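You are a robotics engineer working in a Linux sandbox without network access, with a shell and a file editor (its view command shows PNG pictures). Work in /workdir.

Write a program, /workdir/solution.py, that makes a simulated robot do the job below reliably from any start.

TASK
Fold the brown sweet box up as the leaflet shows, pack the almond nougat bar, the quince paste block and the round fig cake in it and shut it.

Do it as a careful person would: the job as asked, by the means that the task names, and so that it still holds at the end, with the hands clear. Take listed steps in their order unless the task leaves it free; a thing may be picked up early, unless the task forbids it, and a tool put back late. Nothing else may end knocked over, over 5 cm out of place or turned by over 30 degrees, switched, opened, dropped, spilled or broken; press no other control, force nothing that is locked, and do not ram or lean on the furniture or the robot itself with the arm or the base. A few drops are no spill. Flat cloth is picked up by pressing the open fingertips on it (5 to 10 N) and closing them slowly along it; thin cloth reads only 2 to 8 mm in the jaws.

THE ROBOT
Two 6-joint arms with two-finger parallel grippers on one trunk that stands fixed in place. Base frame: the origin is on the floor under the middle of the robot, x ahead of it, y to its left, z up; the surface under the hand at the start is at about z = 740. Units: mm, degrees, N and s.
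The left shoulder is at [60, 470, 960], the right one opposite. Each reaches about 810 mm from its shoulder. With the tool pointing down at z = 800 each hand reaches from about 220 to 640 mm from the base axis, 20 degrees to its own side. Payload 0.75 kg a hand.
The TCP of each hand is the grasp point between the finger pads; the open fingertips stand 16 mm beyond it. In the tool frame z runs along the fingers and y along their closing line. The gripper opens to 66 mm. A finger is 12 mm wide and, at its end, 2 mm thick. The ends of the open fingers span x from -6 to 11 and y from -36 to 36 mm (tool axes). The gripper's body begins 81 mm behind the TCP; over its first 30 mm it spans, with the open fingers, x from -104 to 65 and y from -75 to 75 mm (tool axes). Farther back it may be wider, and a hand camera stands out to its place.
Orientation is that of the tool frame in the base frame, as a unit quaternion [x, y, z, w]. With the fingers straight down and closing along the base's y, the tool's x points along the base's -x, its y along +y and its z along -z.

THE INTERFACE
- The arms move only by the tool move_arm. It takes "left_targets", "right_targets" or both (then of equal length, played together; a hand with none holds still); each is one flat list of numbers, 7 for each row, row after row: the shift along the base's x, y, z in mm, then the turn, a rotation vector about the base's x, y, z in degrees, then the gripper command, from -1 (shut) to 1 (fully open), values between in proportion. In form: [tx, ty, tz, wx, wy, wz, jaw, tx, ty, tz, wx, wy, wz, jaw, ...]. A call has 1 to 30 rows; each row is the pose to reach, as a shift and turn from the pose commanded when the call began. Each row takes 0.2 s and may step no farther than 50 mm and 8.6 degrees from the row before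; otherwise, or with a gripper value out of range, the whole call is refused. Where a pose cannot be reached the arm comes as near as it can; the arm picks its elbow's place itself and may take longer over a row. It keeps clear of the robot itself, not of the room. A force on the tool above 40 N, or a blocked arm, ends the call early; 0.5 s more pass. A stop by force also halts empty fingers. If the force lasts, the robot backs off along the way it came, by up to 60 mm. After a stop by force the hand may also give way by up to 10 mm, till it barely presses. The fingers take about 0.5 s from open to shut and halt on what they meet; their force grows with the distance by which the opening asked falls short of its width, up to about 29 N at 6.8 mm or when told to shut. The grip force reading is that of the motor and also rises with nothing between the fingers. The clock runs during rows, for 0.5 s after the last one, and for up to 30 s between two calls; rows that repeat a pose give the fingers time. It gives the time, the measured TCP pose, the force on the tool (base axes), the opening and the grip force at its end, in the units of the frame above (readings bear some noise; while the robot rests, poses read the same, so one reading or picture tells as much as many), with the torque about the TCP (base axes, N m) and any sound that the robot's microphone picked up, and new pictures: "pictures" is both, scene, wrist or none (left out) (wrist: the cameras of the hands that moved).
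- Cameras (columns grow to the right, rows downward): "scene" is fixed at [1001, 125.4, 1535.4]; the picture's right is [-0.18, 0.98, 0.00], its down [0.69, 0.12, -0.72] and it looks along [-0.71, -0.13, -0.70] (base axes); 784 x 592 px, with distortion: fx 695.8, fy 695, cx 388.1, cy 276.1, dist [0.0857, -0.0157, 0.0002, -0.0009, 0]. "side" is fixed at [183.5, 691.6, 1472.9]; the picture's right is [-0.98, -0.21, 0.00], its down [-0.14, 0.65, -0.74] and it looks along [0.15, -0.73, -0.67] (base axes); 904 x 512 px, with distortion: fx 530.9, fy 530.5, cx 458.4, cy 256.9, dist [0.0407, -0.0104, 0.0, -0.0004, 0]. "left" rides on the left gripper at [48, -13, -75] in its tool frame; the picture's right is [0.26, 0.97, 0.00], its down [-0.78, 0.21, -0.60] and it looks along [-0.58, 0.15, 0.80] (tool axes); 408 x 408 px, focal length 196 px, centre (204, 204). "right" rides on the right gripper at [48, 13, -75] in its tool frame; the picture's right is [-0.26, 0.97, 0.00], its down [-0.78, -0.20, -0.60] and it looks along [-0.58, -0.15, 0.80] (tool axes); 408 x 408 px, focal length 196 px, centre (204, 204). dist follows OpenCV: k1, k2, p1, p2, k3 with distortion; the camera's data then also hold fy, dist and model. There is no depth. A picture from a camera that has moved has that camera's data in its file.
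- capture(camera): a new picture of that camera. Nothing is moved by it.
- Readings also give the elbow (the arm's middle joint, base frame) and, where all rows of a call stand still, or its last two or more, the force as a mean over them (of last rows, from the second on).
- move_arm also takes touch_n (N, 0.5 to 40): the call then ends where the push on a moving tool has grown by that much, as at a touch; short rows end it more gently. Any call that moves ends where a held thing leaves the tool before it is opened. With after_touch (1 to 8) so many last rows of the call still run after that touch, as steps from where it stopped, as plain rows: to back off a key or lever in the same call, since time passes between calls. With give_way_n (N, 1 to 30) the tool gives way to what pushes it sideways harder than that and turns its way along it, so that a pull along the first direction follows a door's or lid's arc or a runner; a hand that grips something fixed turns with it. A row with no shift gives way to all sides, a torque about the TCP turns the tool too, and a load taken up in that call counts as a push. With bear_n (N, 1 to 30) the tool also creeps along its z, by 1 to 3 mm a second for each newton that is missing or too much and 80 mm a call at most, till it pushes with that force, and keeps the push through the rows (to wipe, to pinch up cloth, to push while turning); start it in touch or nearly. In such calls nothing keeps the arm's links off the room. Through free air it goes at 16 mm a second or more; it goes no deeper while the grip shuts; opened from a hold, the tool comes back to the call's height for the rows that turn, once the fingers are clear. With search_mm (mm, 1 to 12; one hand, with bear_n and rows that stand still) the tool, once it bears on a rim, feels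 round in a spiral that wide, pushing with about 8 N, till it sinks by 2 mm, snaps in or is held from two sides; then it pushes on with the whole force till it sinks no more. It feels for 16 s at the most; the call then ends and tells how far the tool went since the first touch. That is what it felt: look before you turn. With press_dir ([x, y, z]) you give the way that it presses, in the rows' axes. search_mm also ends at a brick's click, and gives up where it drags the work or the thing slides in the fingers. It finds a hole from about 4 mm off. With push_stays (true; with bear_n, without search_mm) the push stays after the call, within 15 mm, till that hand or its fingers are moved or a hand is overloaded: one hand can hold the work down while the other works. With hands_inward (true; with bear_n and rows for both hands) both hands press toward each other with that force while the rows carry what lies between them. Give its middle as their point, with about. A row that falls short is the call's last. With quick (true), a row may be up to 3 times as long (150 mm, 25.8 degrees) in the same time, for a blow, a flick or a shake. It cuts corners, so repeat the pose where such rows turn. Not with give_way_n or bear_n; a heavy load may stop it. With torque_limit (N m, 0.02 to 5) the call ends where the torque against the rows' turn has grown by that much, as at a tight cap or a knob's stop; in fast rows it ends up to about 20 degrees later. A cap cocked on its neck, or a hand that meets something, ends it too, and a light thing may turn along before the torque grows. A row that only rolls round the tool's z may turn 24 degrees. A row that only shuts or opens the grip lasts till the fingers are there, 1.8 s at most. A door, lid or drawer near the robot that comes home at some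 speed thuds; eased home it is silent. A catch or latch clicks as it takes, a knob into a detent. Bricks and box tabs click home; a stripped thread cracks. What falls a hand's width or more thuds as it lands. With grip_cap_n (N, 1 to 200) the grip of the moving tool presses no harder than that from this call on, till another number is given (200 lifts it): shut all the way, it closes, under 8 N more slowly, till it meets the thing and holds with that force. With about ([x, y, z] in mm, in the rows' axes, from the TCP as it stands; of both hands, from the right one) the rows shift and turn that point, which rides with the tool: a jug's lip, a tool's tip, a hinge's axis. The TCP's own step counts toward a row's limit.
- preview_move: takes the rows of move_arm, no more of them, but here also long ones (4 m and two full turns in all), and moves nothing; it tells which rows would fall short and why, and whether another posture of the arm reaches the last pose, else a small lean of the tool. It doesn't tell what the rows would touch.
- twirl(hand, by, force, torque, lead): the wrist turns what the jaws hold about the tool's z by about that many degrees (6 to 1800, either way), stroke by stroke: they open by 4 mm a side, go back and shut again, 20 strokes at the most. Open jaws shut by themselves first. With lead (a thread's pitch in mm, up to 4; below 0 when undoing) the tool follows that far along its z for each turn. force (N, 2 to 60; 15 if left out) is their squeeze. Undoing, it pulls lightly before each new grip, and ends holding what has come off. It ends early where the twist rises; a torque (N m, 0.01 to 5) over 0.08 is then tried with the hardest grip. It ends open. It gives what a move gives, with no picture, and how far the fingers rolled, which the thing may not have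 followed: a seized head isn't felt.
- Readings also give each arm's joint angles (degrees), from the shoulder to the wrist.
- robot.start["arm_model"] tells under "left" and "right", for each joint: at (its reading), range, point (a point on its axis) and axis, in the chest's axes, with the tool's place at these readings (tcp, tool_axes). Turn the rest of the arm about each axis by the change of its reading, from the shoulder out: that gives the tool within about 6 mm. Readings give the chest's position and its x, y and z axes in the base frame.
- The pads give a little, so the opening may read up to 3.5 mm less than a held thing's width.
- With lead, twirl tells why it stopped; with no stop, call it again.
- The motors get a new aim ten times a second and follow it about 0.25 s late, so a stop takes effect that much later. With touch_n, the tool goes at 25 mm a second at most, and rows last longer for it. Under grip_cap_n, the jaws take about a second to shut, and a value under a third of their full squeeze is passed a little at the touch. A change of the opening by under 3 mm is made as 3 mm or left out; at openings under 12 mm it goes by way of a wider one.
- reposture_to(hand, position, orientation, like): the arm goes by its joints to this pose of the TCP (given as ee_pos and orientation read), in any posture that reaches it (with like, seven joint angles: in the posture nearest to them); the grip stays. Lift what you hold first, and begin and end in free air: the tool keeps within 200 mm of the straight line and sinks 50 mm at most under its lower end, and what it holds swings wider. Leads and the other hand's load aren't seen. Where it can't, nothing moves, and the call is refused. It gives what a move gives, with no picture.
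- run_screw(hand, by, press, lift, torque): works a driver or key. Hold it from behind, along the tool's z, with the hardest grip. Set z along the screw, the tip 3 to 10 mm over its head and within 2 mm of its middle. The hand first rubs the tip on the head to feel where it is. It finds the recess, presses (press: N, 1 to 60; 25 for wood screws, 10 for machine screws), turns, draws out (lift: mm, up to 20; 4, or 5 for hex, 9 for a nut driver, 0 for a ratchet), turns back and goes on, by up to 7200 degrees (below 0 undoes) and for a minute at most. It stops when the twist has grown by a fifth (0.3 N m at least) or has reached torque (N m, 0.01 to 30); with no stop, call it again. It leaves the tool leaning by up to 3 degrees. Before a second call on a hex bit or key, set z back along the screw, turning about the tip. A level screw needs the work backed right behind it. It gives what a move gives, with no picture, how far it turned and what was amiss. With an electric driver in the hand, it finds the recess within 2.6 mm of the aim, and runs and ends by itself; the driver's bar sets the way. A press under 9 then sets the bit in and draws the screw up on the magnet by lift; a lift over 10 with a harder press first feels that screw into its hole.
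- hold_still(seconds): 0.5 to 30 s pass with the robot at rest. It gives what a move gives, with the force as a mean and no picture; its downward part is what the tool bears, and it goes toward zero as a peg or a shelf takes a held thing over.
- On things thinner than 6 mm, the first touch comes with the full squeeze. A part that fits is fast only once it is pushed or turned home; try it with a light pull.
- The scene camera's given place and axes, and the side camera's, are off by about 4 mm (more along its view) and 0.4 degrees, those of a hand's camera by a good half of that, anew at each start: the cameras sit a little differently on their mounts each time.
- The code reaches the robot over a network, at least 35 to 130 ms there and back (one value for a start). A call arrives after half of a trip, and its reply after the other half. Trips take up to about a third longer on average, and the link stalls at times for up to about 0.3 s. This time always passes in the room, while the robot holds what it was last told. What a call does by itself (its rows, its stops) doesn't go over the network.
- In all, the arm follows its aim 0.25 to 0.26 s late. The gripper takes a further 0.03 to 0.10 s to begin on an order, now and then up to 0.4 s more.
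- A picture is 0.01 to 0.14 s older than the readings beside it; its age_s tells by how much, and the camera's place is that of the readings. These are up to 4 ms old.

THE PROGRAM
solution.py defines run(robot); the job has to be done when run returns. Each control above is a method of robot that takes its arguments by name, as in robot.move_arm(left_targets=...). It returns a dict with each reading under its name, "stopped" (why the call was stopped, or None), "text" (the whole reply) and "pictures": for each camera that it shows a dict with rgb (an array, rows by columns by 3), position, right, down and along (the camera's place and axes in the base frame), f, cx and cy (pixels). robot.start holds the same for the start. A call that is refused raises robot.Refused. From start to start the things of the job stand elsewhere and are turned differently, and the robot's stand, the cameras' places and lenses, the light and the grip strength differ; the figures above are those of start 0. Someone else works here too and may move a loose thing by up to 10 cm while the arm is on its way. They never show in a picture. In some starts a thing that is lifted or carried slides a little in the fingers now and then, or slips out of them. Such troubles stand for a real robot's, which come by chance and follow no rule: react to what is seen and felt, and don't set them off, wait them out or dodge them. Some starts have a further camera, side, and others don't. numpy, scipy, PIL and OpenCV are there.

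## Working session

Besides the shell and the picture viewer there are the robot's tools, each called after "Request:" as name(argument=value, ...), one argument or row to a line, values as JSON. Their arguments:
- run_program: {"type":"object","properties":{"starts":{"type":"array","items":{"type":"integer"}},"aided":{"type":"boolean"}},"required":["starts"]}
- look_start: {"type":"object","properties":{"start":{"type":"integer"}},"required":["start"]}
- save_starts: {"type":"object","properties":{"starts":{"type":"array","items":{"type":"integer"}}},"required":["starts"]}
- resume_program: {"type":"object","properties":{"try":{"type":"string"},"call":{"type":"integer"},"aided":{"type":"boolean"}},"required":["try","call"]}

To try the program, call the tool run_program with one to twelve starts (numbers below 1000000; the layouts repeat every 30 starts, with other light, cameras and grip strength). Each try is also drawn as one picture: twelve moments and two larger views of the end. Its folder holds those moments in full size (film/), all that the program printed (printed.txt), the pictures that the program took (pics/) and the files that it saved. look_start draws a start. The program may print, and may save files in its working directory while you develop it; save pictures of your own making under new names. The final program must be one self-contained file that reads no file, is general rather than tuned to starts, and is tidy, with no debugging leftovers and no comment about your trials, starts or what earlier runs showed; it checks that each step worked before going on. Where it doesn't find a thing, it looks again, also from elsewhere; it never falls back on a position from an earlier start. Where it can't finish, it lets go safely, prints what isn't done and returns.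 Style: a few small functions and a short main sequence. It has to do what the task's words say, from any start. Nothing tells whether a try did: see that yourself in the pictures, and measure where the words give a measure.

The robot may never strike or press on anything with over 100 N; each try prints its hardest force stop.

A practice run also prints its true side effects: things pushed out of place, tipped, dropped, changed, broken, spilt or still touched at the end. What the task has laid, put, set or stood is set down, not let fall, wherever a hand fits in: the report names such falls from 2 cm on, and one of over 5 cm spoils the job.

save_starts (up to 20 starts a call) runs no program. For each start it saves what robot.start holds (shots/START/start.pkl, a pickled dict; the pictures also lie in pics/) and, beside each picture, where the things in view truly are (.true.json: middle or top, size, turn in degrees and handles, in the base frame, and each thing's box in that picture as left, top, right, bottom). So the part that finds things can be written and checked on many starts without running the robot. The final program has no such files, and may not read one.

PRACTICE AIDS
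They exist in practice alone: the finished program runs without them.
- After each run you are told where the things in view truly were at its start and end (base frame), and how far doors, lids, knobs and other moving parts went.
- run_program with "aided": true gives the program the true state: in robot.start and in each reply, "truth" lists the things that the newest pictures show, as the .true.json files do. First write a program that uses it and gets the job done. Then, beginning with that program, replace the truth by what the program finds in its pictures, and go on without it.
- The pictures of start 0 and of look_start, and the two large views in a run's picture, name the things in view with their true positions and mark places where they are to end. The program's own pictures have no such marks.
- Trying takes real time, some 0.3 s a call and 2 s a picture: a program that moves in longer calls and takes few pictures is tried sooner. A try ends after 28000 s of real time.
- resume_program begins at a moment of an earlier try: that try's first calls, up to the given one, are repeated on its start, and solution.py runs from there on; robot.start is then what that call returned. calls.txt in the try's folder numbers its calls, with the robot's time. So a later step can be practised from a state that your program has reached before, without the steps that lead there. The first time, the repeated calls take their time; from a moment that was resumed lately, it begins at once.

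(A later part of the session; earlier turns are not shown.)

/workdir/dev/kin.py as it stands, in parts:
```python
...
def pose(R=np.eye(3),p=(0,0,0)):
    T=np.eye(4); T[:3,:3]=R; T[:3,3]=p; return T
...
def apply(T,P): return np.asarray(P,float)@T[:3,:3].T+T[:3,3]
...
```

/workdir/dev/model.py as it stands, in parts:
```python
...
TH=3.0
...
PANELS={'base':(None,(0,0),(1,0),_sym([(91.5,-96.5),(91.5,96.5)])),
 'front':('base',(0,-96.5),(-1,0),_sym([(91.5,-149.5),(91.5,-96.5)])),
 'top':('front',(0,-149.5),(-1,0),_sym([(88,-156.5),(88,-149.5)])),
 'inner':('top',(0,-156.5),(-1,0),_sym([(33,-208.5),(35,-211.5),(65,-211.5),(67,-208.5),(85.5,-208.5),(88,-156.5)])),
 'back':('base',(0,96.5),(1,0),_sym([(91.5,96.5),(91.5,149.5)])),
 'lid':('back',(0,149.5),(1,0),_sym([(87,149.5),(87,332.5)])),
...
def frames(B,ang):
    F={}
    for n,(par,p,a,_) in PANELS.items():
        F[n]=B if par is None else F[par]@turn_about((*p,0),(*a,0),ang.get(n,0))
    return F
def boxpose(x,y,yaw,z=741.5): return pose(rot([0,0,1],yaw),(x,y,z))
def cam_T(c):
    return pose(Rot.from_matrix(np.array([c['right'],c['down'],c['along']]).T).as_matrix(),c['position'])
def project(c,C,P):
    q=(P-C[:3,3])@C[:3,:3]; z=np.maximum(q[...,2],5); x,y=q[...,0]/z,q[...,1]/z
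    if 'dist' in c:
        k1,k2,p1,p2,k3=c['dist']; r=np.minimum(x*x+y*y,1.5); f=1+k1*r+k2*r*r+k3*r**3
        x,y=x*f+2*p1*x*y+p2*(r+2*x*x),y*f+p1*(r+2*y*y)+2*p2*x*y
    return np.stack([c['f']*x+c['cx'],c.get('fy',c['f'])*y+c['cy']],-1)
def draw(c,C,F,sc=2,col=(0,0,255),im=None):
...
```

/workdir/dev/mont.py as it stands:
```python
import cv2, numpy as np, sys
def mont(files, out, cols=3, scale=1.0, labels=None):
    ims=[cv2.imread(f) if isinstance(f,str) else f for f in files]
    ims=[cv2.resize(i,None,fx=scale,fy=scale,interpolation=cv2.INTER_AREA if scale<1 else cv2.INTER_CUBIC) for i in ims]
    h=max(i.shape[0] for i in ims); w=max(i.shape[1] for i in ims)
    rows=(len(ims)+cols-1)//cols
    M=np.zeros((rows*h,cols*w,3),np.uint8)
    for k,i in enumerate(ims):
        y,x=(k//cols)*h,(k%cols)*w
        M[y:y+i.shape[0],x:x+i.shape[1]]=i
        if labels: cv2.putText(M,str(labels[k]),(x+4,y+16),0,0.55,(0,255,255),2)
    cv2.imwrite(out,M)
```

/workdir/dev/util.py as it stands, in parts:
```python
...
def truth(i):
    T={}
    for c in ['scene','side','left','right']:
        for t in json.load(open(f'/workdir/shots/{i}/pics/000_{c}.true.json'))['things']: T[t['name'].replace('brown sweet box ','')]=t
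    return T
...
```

View /workdir/m1.png

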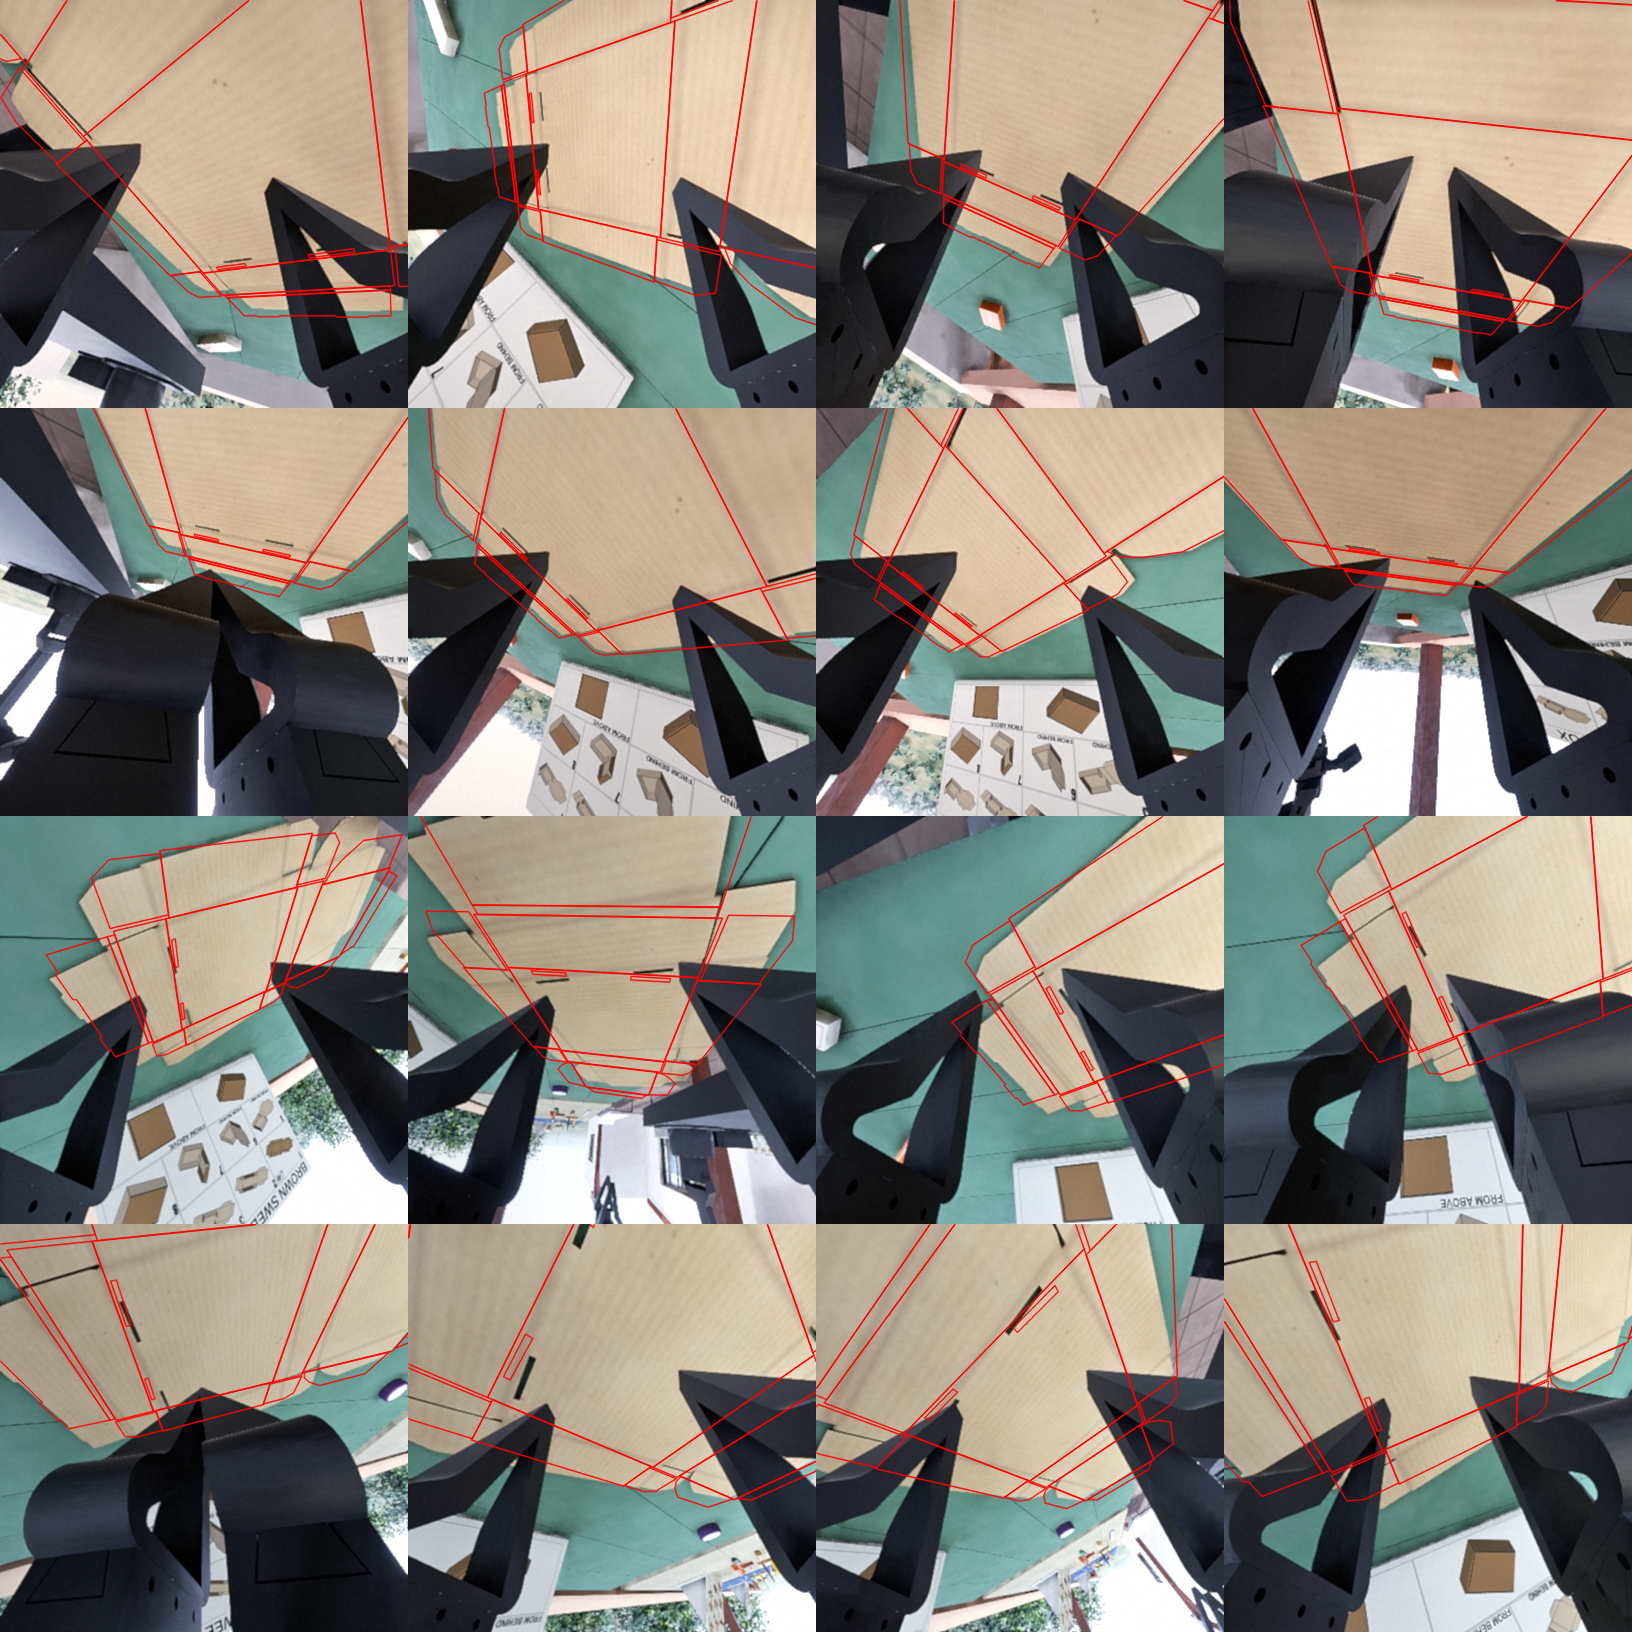

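```bash
cd /workdir; cat > dev/fit0.py <<'E'
import numpy as np, cv2
from model import *
from scipy.ndimage import map_coordinates, gaussian_filter1d
NAMES=list(PANELS)
def inside(poly,P):
    x,y=P[:,0,None],P[:,1,None]; a=np.array(poly,float); b=np.roll(a,-1,0)
    with np.errstate(all='ignore'):
        return (((a[:,1]>y)!=(b[:,1]>y))&(x<a[:,0]+(y-a[:,1])*(b[:,0]-a[:,0])/(b[:,1]-a[:,1]))).sum(1)%2==1
def flat_features(step=5):
    out=[]
    for n,(_,_,_,poly) in PANELS.items():
        P=np.array(poly,float)
        for k,(a,b) in enumerate(zip(P,np.roll(P,-1,0))):
            L=np.linalg.norm(b-a); t=(b-a)/L; nr=np.array([t[1],-t[0]]); m=int(L/step)
            for s in (np.arange(m)+.5)/m:
                p=a+s*(b-a)
                hit=lambda d:any(inside(v[3],(p+d*nr)[None])[0] for v in PANELS.values())
                if hit(0.5):
                    if PANELS[n][0] and abs(np.cross([*(p-PANELS[n][1]),0],[*PANELS[n][2],0])[2])<.1 and n not in('top','inner'): out.append((*p,*nr,2,NAMES.index(n),k))
                elif hit(6):
                    if n[:3]=='ear': out.append((*(p+1.5*nr),*nr,1,NAMES.index(n),k))
                else: out.append((*p,*nr,0,NAMES.index(n),k))
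    for s in(1,-1):
        for x in range(35,66,4): out.append((s*x,-91.2,0,1,1,0,9))
    return np.array(out)
FEAT=flat_features()
def maps(c):
    a=c['rgb'].astype(np.float32); R,G,B=a[...,0],a[...,1],a[...,2]
    card=np.clip((R-G)/(R+G+20)*12+0.3,-1,1)
    val=a.max(2)
    return card*np.clip((val-60)/30,0,1),np.log(a.mean(2)+10),val
def measure(c,M,C,B,rng,kinds):
    f=FEAT[np.isin(FEAT[:,4],kinds)]
    P=np.c_[f[:,:2],np.full(len(f),TH/2)]; N=np.c_[f[:,2:4],0*f[:,0]]
    eye=apply(np.linalg.inv(B),C[:3,3]); P[(f[:,4]==0)&(((eye-P)*N).sum(1)>0),2]=-TH/2
    W=apply(B,P); Tn=np.c_[-N[:,1],N[:,0],N[:,2]]@B[:3,:3].T
    uv=project(c,C,W); t=project(c,C,W+Tn)-uv; n=np.c_[t[:,1],-t[:,0]]; n/=np.linalg.norm(n,axis=1)[:,None]+1e-9
    n*=np.sign(((project(c,C,W+N@B[:3,:3].T)-uv)*n).sum(1))[:,None]
    h,w=M[0].shape; ok=((W-C[:3,3])@C[:3,2]>20)&(uv>3).all(1)&(uv[:,0]<w-4)&(uv[:,1]<h-4)
    f,P,uv,n=f[ok],P[ok],uv[ok],n[ok]
    s=np.arange(-rng-6,rng+6.1,.5); X=uv[:,None]+s[None,:,None]*n[:,None]; tt=np.c_[-n[:,1],n[:,0]][:,None]
    samp=lambda I:sum(map_coordinates(I,[(X+k*tt)[...,1],(X+k*tt)[...,0]],order=1,mode='nearest') for k in(-1.5,0,1.5))/3
    card,lum,val=[samp(I) for I in M]
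    e=-gaussian_filter1d(card,2.5,order=1)*6.3
    r1=gaussian_filter1d(lum,2.5,order=2)*40; r2=gaussian_filter1d(lum,5,order=2)*1200
    sc=np.where(f[:,4:5]==0,e,np.where(f[:,4:5]==1,r1,r2))
    from scipy.ndimage import minimum_filter1d
    lo=minimum_filter1d(val,25)
    sc=np.where((f[:,4:5]==2)&(minimum_filter1d(card,25)<.3),0,sc)
    sc=np.where((f[:,4:5]==0)&(minimum_filter1d(val,13)<65),0,sc)
    sc=np.where((f[:,4:5]==1)&(np.minimum(np.roll(card,12,1),np.roll(card,-12,1))<.3),0,sc)
    sc=sc[:,12:-12]; s=s[12:-12]; k=(sc*np.exp(-.5*(s/rng)**2)).argmax(1); i=np.arange(len(k))
    good=(sc[i,k]>.5)&(k>0)&(k<len(s)-1); k=np.clip(k,1,len(s)-2)
    a,b,d=sc[i,k-1],sc[i,k],sc[i,k+1]; off=s[k]+np.clip(.25*(a-d)/(a-2*b+d-1e-9),-.5,.5)
    return f[good],P[good],(uv+off[:,None]*n)[good],n[good]
def perturb(C,x,about): return pose(np.eye(3),about+x[:3])@pose(Rot.from_rotvec(x[3:],degrees=True).as_matrix())@pose(np.eye(3),-about)@C
def fitcam(c,C0,B,about,sig=(8,8,8,4,4,4)):
    M=maps(c); x=np.zeros(6); sig=np.array(sig,float)
    for rng,kinds in[(30,[0]),(30,[0]),(20,[0,1]),(14,[0,1]),(8,[0,1,2]),(5,[0,1,2]),(3,[0,1,2])]:
        f,P,uv,n=measure(c,M,perturb(C0,x,about),B,rng,kinds); W=apply(B,P)
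        res=lambda x:((project(c,perturb(C0,x,about),W)-uv)*n).sum(1)
        for it in range(4):
            r=res(x); Jm=np.array([(res(x+d)-r)/.01 for d in np.eye(6)*.01]).T
            w=np.where(f[:,4]==2,.3,1)/(1+(r/(rng*.25))**2)/(max(1,rng*.3))**2
            H=Jm.T@(Jm*w[:,None])+np.diag(sig**-2); x=x-np.linalg.solve(H,Jm.T@(w*r)+x/sig**2)
    return perturb(C0,x,about),x,np.sqrt(np.diag(np.linalg.inv(H))),(f,P,uv,n,res(x))
E
cd dev; cat > an1.py <<'E'
from util import *; from fit0 import *
import sys
np.set_printoptions(suppress=True,precision=1,linewidth=150)
def true_box(i):
    T=truth(i); loc={'back wall':(0,123),'lid':(0,241),'lid flap':(0,354.6),'inner wall':(0,-182.6),'brown sweet box':(0,0),'front wall':(0,-123),'wall top':(0,-153),'left side':(-118,0),'right side':(118,0),'left lid wing':(-107.8,244.7),'right lid wing':(107.8,244.7),'left back ear':(-118,122.5),'right back ear':(118,122.5),'left front ear':(-118,-122.5)}
    a=np.array([complex(*v) for k,v in loc.items() if k in T]); b=np.array([complex(*T[k]['centre'][:2]) for k in loc if k in T])
    r=((b-b.mean())*np.conj(a-a.mean())).sum(); r/=abs(r); o=b.mean()-r*a.mean()
    return boxpose(o.real,o.imag,np.degrees(np.angle(r)))
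if __name__=='__main__':
  out=[];allr=[]
  for st in(6,21):
    log=pickle.load(open(f'../runs/004_start{st}/log.pkl','rb')); B=true_box(st); ims=[]
    for h,T,q,jaw,r in log:
        if not r['pictures']: continue
        c=r['pictures'][h]; C,x,sd,(f,P,uv,n,res)=fitcam(c,cam_T(c),B,np.array(r[h+'_ee_pos']))
        R=Rot.from_quat(r[h+'_orientation']).as_matrix()
        print(st,h[0],x,'tool',R.T@x[:3],R.T@x[3:],'sd',sd[:3].max().round(1),sd[3:].max().round(1),len(res),np.median(abs(res)).round(2))
        ims.append(draw(c,C,frames(B,{}),1)); out.append((st,h,np.array(r[h+'_joint angles'])[J],q,x,sd,r[h+'_ee_pos'],r[h+'_orientation'])); allr.append((c,C,B,f,P,uv,n,res))
    if st==6: mont(ims[0:4]+ims[16:20],'../m1.png',4)
  pickle.dump((out,allr),open('an1.pkl','wb'))
E
time python3 an1.py
```

```text
6 l [-0.5 -1.2  2.  -1.7  1.8 -1.9] tool [-1.5 -0.3 -1.8] [ 1.  -1.9  2.2] sd 0.4 0.1 213 0.29
6 l [ 5.8 -1.4  3.3 -2.1 -0.3 -0.4] tool [-5.3 -3.2 -2.9] [ 1.9 -0.   0.9] sd 0.5 0.1 347 0.33
6 l [ 1.1 -0.9  1.3 -2.1  1.6 -2.6] tool [-1.3  0.3 -1.5] [ 2.3 -0.6  2.9] sd 0.8 0.2 182 0.15
6 l [ 0.3 -0.7  0.7 -1.3  1.5 -1.2] tool [-0.8  0.1 -0.7] [ 1.7 -0.9  1.3] sd 0.4 0.2 169 0.43
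6 l [ 4.7 -3.5  4.3 -1.8 -0.3 -0.8] tool [-5.9  3.8 -1.8] [ 0.4 -1.6  1.1] sd 0.9 0.2 267 0.21
6 l [ 4.8 -1.5  2.1 -0.9  0.2 -0.6] tool [-5.2  1.4 -1. ] [ 1.  -0.2  0.4] sd 0.5 0.1 245 0.26
6 l [ 2.  -0.7  0.1 -1.4  1.  -1.2] tool [-2.   0.8 -0. ] [1.8 0.  1. ] sd 0.7 0.2 369 0.29
6 l [ 6.  -0.8  1.  -0.3 -0.1 -0.4] tool [-2.2  5.6  1.1] [ 0.2 -0.4  0.3] sd 0.7 0.1 246 0.22
6 l [ 1.3 -0.5  0.2 -2.   1.3 -1.2] tool [-1.3 -0.3 -0.4] [1.9 1.2 1.5] sd 0.7 0.2 262 0.22
6 l [ 7.8  2.3 -0.9  0.3  0.4 -0.5] tool [-7.4  3.3  1.5] [-0.1  0.6  0.3] sd 0.7 0.2 141 0.2
6 l [ 4.2 -1.2 -0.4 -0.   0.5 -0.6] tool [-1.1  3.9  1.5] [ 0.7 -0.   0.4] sd 0.9 0.1 194 0.24
6 l [-1.8 -0.8 -0.1 -1.5  1.4 -0.9] tool [-1.5 -1.2  0.3] [ 0.5 -1.9  1. ] sd 0.5 0.2 306 0.25
6 l [-0.4 -1.3  1.7 -1.5  0.5 -1.2] tool [-1.6  0.7 -1.2] [-0.3 -1.6  1.2] sd 0.5 0.1 292 0.24
6 l [ 1.2 -1.   0.6 -1.7  0.8 -1.4] tool [-0.8  1.4 -0.3] [ 0.8 -1.9  1.1] sd 0.7 0.2 209 0.16
6 l [ 5.3 -0.3  0.9 -0.4 -0.3 -0.3] tool [-0.5  5.2  1.1] [-0.1 -0.5  0.3] sd 0.6 0.1 318 0.27
6 l [ 3.4 -1.7  6.  -2.8 -0.5 -0.7] tool [-3.  4. -5.] [-1.3 -1.9  1.8] sd 0.5 0.1 298 0.27
6 r [ 2.8  1.   3.   2.4  6.7 -5.3] tool [-3.8  0.7 -1.8] [-3.   1.4  8.2] sd 0.5 0.1 477 0.19
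6 r [ 4.  -1.3 -0.5  1.7  6.  -6.1] tool [ 3.2 -2.7  0.2] [-2.3 -2.8  8. ] sd 0.4 0.1 344 0.24
6 r [ 0.  -3.5  3.3 -1.2  3.9 -7. ] tool [ 0.5 -3.4 -3.3] [0.2 3.8 7.2] sd 1.0 0.3 165 0.25
6 r [ 1.2 -5.7  3.5 -0.7  4.6 -5.9] tool [ 0.4 -5.5 -3.9] [-1.3  4.2  6.1] sd 0.8 0.2 212 0.37
6 r [ 4.6 -7.5 -2.1  1.2  5.9 -6.6] tool [-0.  -9.1  0.2] [-1.   2.9  8.3] sd 0.5 0.2 296 0.26
6 r [ 0.7 -5.7  1.2  0.2  5.1 -6.5] tool [ 4.9 -2.3 -2.4] [-3.6  0.7  7.4] sd 0.5 0.2 239 0.34
6 r [ 1.5 -4.1  3.3  0.   5.5 -5.8] tool [ 2.9 -1.  -4.6] [-3.8 -1.   6.9] sd 0.5 0.1 314 0.23
6 r [ 2.8 -3.4  5.   0.1  6.5 -5. ] tool [-0.9 -1.4 -6.4] [-2.9  3.2  7. ] sd 0.7 0.2 285 0.25
6 r [ 7.9  2.7  3.8  3.2  6.6 -5.5] tool [-1.7 -8.9 -1.2] [-1.7 -3.3  8.4] sd 0.3 0.1 210 0.14
6 r [ 6.  -5.1 -2.2  0.8  6.2 -6.8] tool [ 5.7 -5.8  0.9] [-2.5  0.9  8.8] sd 0.5 0.3 170 0.32
6 r [ 0.9 -9.4 -0.1  0.7  4.2 -6.8] tool [ 7.3 -6.  -0.3] [-3.2  2.3  7.1] sd 1.0 0.3 202 0.22
6 r [ 5.  -6.8 -2.   1.1  5.3 -7.1] tool [ 8.4 -1.9  1.4] [-3.6 -1.   8.1] sd 0.4 0.1 474 0.2
6 r [ 7.5  1.8  3.6  4.2  7.  -4.2] tool [-8.5  0.4 -0.1] [-3.4  1.4  8.4] sd 1.3 0.3 236 0.17
6 r [ 5.  -1.1  6.6  1.   6.7 -4.1] tool [-3.  -3.3 -7.1] [-2.3 -3.5  6.7] sd 0.8 0.2 284 0.16
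6 r [ 3.4 -2.7  4.4  0.6  6.8 -5.1] tool [-2.4 -1.4 -5.6] [-2.8  2.9  7.5] sd 0.7 0.2 185 0.26
6 r [ 5.2 -5.9 -3.1  1.9  6.1 -6.5] tool [ 4.3 -7.   1.9] [-2.7  1.4  8.6] sd 0.4 0.1 284 0.21
21 l [ 1.4  0.8 -7.9  4.  -2.8  0.7] tool [2.2 2.5 7.3] [-0.7  4.6 -1.7] sd 0.4 0.1 194 0.33
21 l [ -5.9   0.  -10.3   3.6   0.5  -1.1] tool [4.  6.3 9.3] [-3.6  1.1 -0.3] sd 0.3 0.1 382 0.32
21 l [ 0.8 -0.9 -9.9  4.3 -2.3  1.8] tool [-0.9  3.4  9.3] [-3.7  2.6 -2.6] sd 0.8 0.2 203 0.27
21 l [ 1.3  1.2 -7.4  3.3 -2.4 -0.1] tool [1.5 2.4 7.1] [-2.8  3.  -0.2] sd 0.4 0.3 142 0.37
21 l [ -6.6  -4.2 -11.    4.1  -0.3  -0.5] tool [ 4.1 -4.6 12. ] [-0.4  4.2 -0. ] sd 1.4 0.3 209 0.24
21 l [-4.  -2.1 -8.6  3.1 -0.3 -0.7] tool [ 4.7 -0.8  8.5] [-2.3  2.   0.7] sd 0.4 0.1 245 0.33
21 l [ 0.8 -0.1 -7.5  3.3 -1.4  0.1] tool [0.4 2.  7.2] [-3.4  1.2  0.1] sd 0.6 0.2 357 0.27
21 l [-6.3 -6.1 -7.1  2.3 -0.1 -0.9] tool [ 0.7 -8.4  7.6] [0.1 2.  1.3] sd 0.6 0.2 194 0.27
21 l [ 2.7  3.7 -7.8  3.6 -1.5 -0.3] tool [-3.8  5.4  6.2] [-3.8 -0.9 -0.5] sd 0.6 0.2 250 0.38
21 l [-3.6 -4.4 -6.7  2.  -0.5 -0.9] tool [ 5.4 -0.8  6.9] [-1.7  0.2  1.5] sd 0.5 0.1 174 0.29
21 l [-2.7 -4.1 -7.1  2.4 -1.2 -0.3] tool [-0.7 -4.1  7.6] [-1.1  2.1  1.2] sd 0.6 0.1 195 0.28
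21 l [ 1.8  1.1 -6.3  3.2 -2.1 -0.2] tool [2.5 1.3 6. ] [-0.2  3.8 -0. ] sd 0.8 0.2 245 0.28
21 l [-0.4  1.  -6.3  3.6 -1.3 -0.7] tool [ 2.2 -1.6  5.8] [1.5 3.5 0.7] sd 0.7 0.2 229 0.45
21 l [-1.7 -1.1 -8.4  3.4 -1.4  0.4] tool [ 1.4 -1.9  8.3] [-0.7  3.6  0.1] sd 0.7 0.2 225 0.23
21 l [-6.6 -6.6 -7.2  1.6 -0.2 -1.4] tool [-1.6 -9.2  7.1] [0.7 1.1 1.7] sd 0.5 0.1 292 0.27
21 l [-6.2  1.4 -8.3  4.4  0.1 -1.2] tool [ 2.9 -6.1  7.9] [ 3.1  3.3 -0.8] sd 0.8 0.2 222 0.33
21 r [-0.2 -3.2  1.4  0.7 -1.8  0. ] tool [ 1.  -1.7 -2.9] [ 0.1 -1.7 -1. ] sd 0.6 0.1 478 0.26
21 r [ 3.4 -2.5  1.5  1.  -1.4  0.8] tool [ 3.3 -2.  -2.2] [ 1.5 -0.4 -1.2] sd 0.4 0.1 362 0.27
21 r [-4.6  2.6  0.8  2.  -0.6  1.2] tool [ 4.6  2.8 -0.2] [-1.9 -0.6 -1.5] sd 1.1 0.3 211 0.23
21 r [-3.9  0.8  1.6  2.5 -0.4  1.3] tool [ 4.   1.4 -0.7] [-2.1 -0.7 -1.8] sd 0.6 0.2 271 0.25
21 r [-3.7 -0.3  1.6  1.4 -1.1  1.1] tool [ 2.7  1.9 -2.4] [-1.2 -1.4 -1.1] sd 0.5 0.1 392 0.39
21 r [-0.6 -0.8  0.9  1.8 -0.7  1.2] tool [ 0.8  0.4 -1. ] [-0.1 -1.8 -1.4] sd 0.5 0.1 314 0.22
21 r [ 1.3 -2.7  0.6  2.  -1.   0.8] tool [ 2.2 -1.3 -1.6] [ 0.5 -1.8 -1.5] sd 0.4 0.1 418 0.41
21 r [-2.4 -0.9  2.   1.9 -1.5  0.3] tool [ 2.7  0.9 -1.6] [-1.2 -1.7 -1.3] sd 0.5 0.1 361 0.3
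21 r [ 5.  -7.4 -0.1 -0.2 -1.7  0.3] tool [ 7.6 -3.2 -3.4] [ 1.1  0.5 -1.2] sd 0.6 0.1 280 0.23
21 r [ 1.8 -4.1 -0.6  1.2 -1.6  1.4] tool [ 4.  -1.9 -0.9] [ 0.9 -1.6 -1.7] sd 1.0 0.2 140 0.3
21 r [-4.   0.3  0.1  1.7 -0.3  1.9] tool [ 2.   3.5 -0.5] [-0.9 -1.7 -1.7] sd 0.5 0.1 393 0.35
21 r [ 0.8 -1.1  2.2  1.3 -0.6  1.3] tool [ 1.1 -0.9 -2.2] [ 0.8 -1.3 -1.2] sd 0.5 0.1 446 0.3
21 r [-1.9 -5.8 -0.8 -0.1 -2.1 -0.5] tool [ 3.1 -4.  -3.4] [ 0.7 -1.8 -1. ] sd 0.6 0.1 311 0.21
21 r [ 4.4 -4.  -1.2  1.5 -1.6  0.1] tool [ 4.2 -3.2 -2.9] [ 1.3 -0.9 -1.5] sd 0.6 0.1 356 0.31
21 r [-2.3 -1.3  1.6  1.6 -1.8  0.2] tool [ 2.5  0.5 -1.7] [-0.8 -1.9 -1.2] sd 0.3 0.1 282 0.25
21 r [ 0.  -2.1  0.7  1.1 -1.5  1.1] tool [ 1.4 -1.  -1.4] [ 0.3 -1.7 -1.3] sd 0.6 0.2 343 0.29
real	0m12.252s
user	0m12.132s
sys	0m0.291s
```

View /workdir/m1.png

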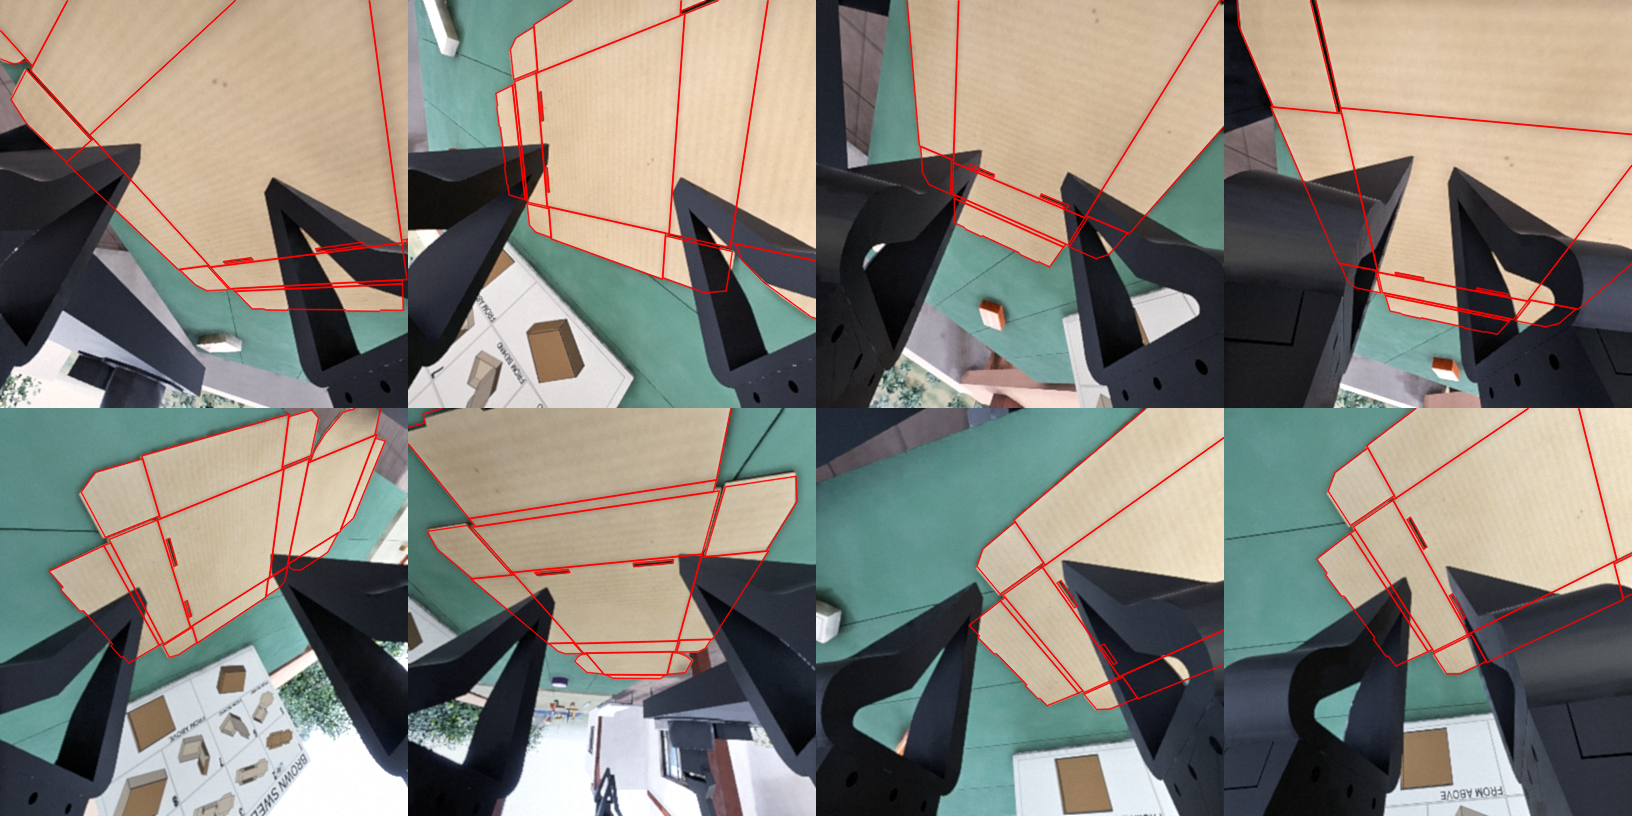

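```bash
cd /workdir/dev; cat > an2.py <<'E'
from util import *; from fit0 import *
np.set_printoptions(suppress=True,precision=2,linewidth=170)
out,allr=pickle.load(open('an1.pkl','rb'))
for st in(6,21):
  s=pickle.load(open(f'../shots/{st}/start.pkl','rb'))
  for h in('left','right'):
    K=Kin(s,h); D=[o for o in out if o[0]==st and o[1]==h]
    for mode in ['q','q+cam','q+cam+base','q+cam+back','q+cam+grav','q+cam+back+grav']:
        A=[];b=[];pri=None
        for _,_,qm,qc,x,sd,p,o in D:
            T,Jm=K.jac(qm); R=T[:3,:3]; cols=[Jm]; pr=[5]*6
            if 'cam' in mode: cols.append(np.block([[R,0*R],[0*R,R]])); pr+=[2]*3+[.3]*3
            if 'base' in mode: cols.append(np.eye(6)); pr+=[2]*3+[.3]*3
            if 'back' in mode: cols.append(Jm*np.sign(qm-qc)); pr+=[.5]*6
            if 'grav' in mode:
                F,P,Ax=K.fk(qm,True); m=[(P[2]*.7+P[1]*.3,.9,2),(P[3],.7,3),(P[5],.9,6)]
                tau=np.array([sum(mm*np.cross(c-P[i],[0,0,-9.8e-3])@Ax[i] for c,mm,k in m if i<k) for i in range(6)])
                cols.append(Jm*tau); pr+=[.5]*6
            A.append(np.hstack(cols)/(sd[:,None]+np.array([.3]*3+[.05]*3)[:,None])); b.append(x/(sd+np.array([.3]*3+[.05]*3)))
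        W=np.concatenate([d[5]+np.array([.3]*3+[.05]*3) for d in D]); A=np.vstack(A); b=np.concatenate(b)
        th=np.linalg.solve(A.T@A+np.diag(np.array(pr,float)**-2),A.T@b); r=((b-A@th)*W).reshape(-1,6)
        print(st,h,mode,'rms',r.std(0),th if mode in('q','q+cam+back+grav') else '')
import collections
acc=collections.defaultdict(list)
for c,C,B,f,P,uv,n,res in allr:
    W=apply(B,P); N=np.c_[f[:,2:4],0*f[:,0]]@B[:3,:3].T; g=((project(c,C,W+N)-project(c,C,W))*n).sum(1)
    for a,r,gg in zip(f,res,g):
        if gg>.6: acc[NAMES[int(a[5])],int(a[6]),int(a[4]),round(a[2],1),round(a[3],1)].append(-r/gg)
print([(k[0],k[2],float(k[3]),float(k[4]),round(float(np.median(v)),1)) for k,v in sorted(acc.items()) if len(v)>15 and abs(np.median(v))>.35])
E
python3 an2.py
```

```text
6 left q rms [1.25 1.19 0.87 0.14 0.13 0.12] [-0.79  0.28 -0.42  2.29  0.6  -3.18]
6 left q+cam rms [0.37 0.82 0.49 0.15 0.14 0.12] 
6 left q+cam+base rms [0.37 0.81 0.46 0.13 0.1  0.12] 
6 left q+cam+back rms [0.39 0.72 0.49 0.15 0.13 0.11] 
6 left q+cam+grav rms [0.36 0.82 0.46 0.15 0.14 0.12] 
6 left q+cam+back+grav rms [0.38 0.71 0.46 0.15 0.14 0.11] [-0.98  0.07 -0.22  2.32  0.68 -3.31 -1.77 -0.15  2.05  0.01  0.01  0.01 -0.04 -0.01  0.02 -0.03 -0.03 -0.06  0.   -0.02  0.03  0.19 -0.16  0.  ]
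6 right q rms [1.02 0.87 1.3  0.48 0.38 0.24] [-1.69  0.87 -1.56  3.24  3.55  4.07]
6 right q+cam rms [1.11 0.87 1.13 0.41 0.37 0.16] 
6 right q+cam+base rms [0.84 0.58 0.7  0.16 0.19 0.13] 
6 right q+cam+back rms [1.25 0.81 1.02 0.38 0.38 0.15] 
6 right q+cam+grav rms [1.15 0.98 0.92 0.35 0.38 0.19] 
6 right q+cam+back+grav rms [1.12 0.99 0.91 0.31 0.38 0.16] [-1.47  1.75 -1.45  2.93  3.53  4.51  0.65 -0.53 -2.34 -0.54 -0.38  0.02  0.05  0.01  0.03  0.09 -0.16  0.09  0.   -0.06 -0.12  0.62 -0.62  0.  ]
21 left q rms [0.95 1.22 1.31 0.3  0.24 0.25] [ 1.27  1.04 -0.78 -4.28  0.06  3.62]
21 left q+cam rms [0.78 0.91 1.1  0.22 0.19 0.21] 
21 left q+cam+base rms [0.64 0.8  0.71 0.16 0.1  0.16] 
21 left q+cam+back rms [0.8  0.99 1.03 0.23 0.19 0.16] 
21 left q+cam+grav rms [0.67 0.86 0.91 0.21 0.22 0.22] 
21 left q+cam+back+grav rms [0.73 0.96 0.89 0.22 0.21 0.17] [ 1.23  1.2  -0.93 -4.22 -0.1   3.35 -1.51  0.18  0.47 -0.26  0.4  -0.01  0.04 -0.09 -0.07  0.02  0.05 -0.11  0.   -0.04  0.13 -0.71  0.12  0.  ]
21 right q rms [2.67 1.64 1.28 0.14 0.22 0.28] [-0.26 -0.9   1.52  1.28 -1.87 -2.48]
21 right q+cam rms [0.63 0.9  0.86 0.11 0.18 0.14] 
21 right q+cam+base rms [0.58 0.64 0.71 0.08 0.16 0.16] 
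21 right q+cam+back rms [0.69 0.68 0.74 0.1  0.17 0.15] 
21 right q+cam+grav rms [0.56 0.84 0.82 0.12 0.16 0.14] 
21 right q+cam+back+grav rms [0.62 0.65 0.78 0.11 0.15 0.15] [-0.11 -0.67  0.4   0.93 -1.69 -2.06  4.31 -0.19 -0.97 -0.23 -0.29 -0.01 -0.07 -0.01  0.01 -0.03 -0.01 -0.07  0.    0.03  0.12 -0.08 -0.22  0.  ]
[('earBL', 0, 0.0, 1.0, 1.4), ('earBL', 2, 0.0, -1.0, 0.4), ('earBR', 0, 0.0, 1.0, 1.7), ('earFL', 2, 0.0, 1.0, -0.5), ('earFL', 0, 0.0, -1.0, 2.5), ('earFR', 0, 0.0, -1.0, 1.9), ('earFR', 2, 0.0, 1.0, -0.9), ('earFR', 1, -1.0, -0.0, -0.4), ('front', 2, 0.0, 1.0, -0.7), ('sideR', 2, -1.0, -0.0, 0.5), ('wingL', 0, -1.0, -0.0, 0.7), ('wingL', 0, -0.9, -0.5, 1.0), ('wingL', 0, -0.8, -0.7, 0.6), ('wingL', 2, 1.0, -0.0, 0.4), ('wingR', 0, 0.9, -0.5, 1.3), ('wingR', 0, 1.0, -0.0, 0.5), ('wingR', 2, -1.0, -0.0, 0.8)]
```

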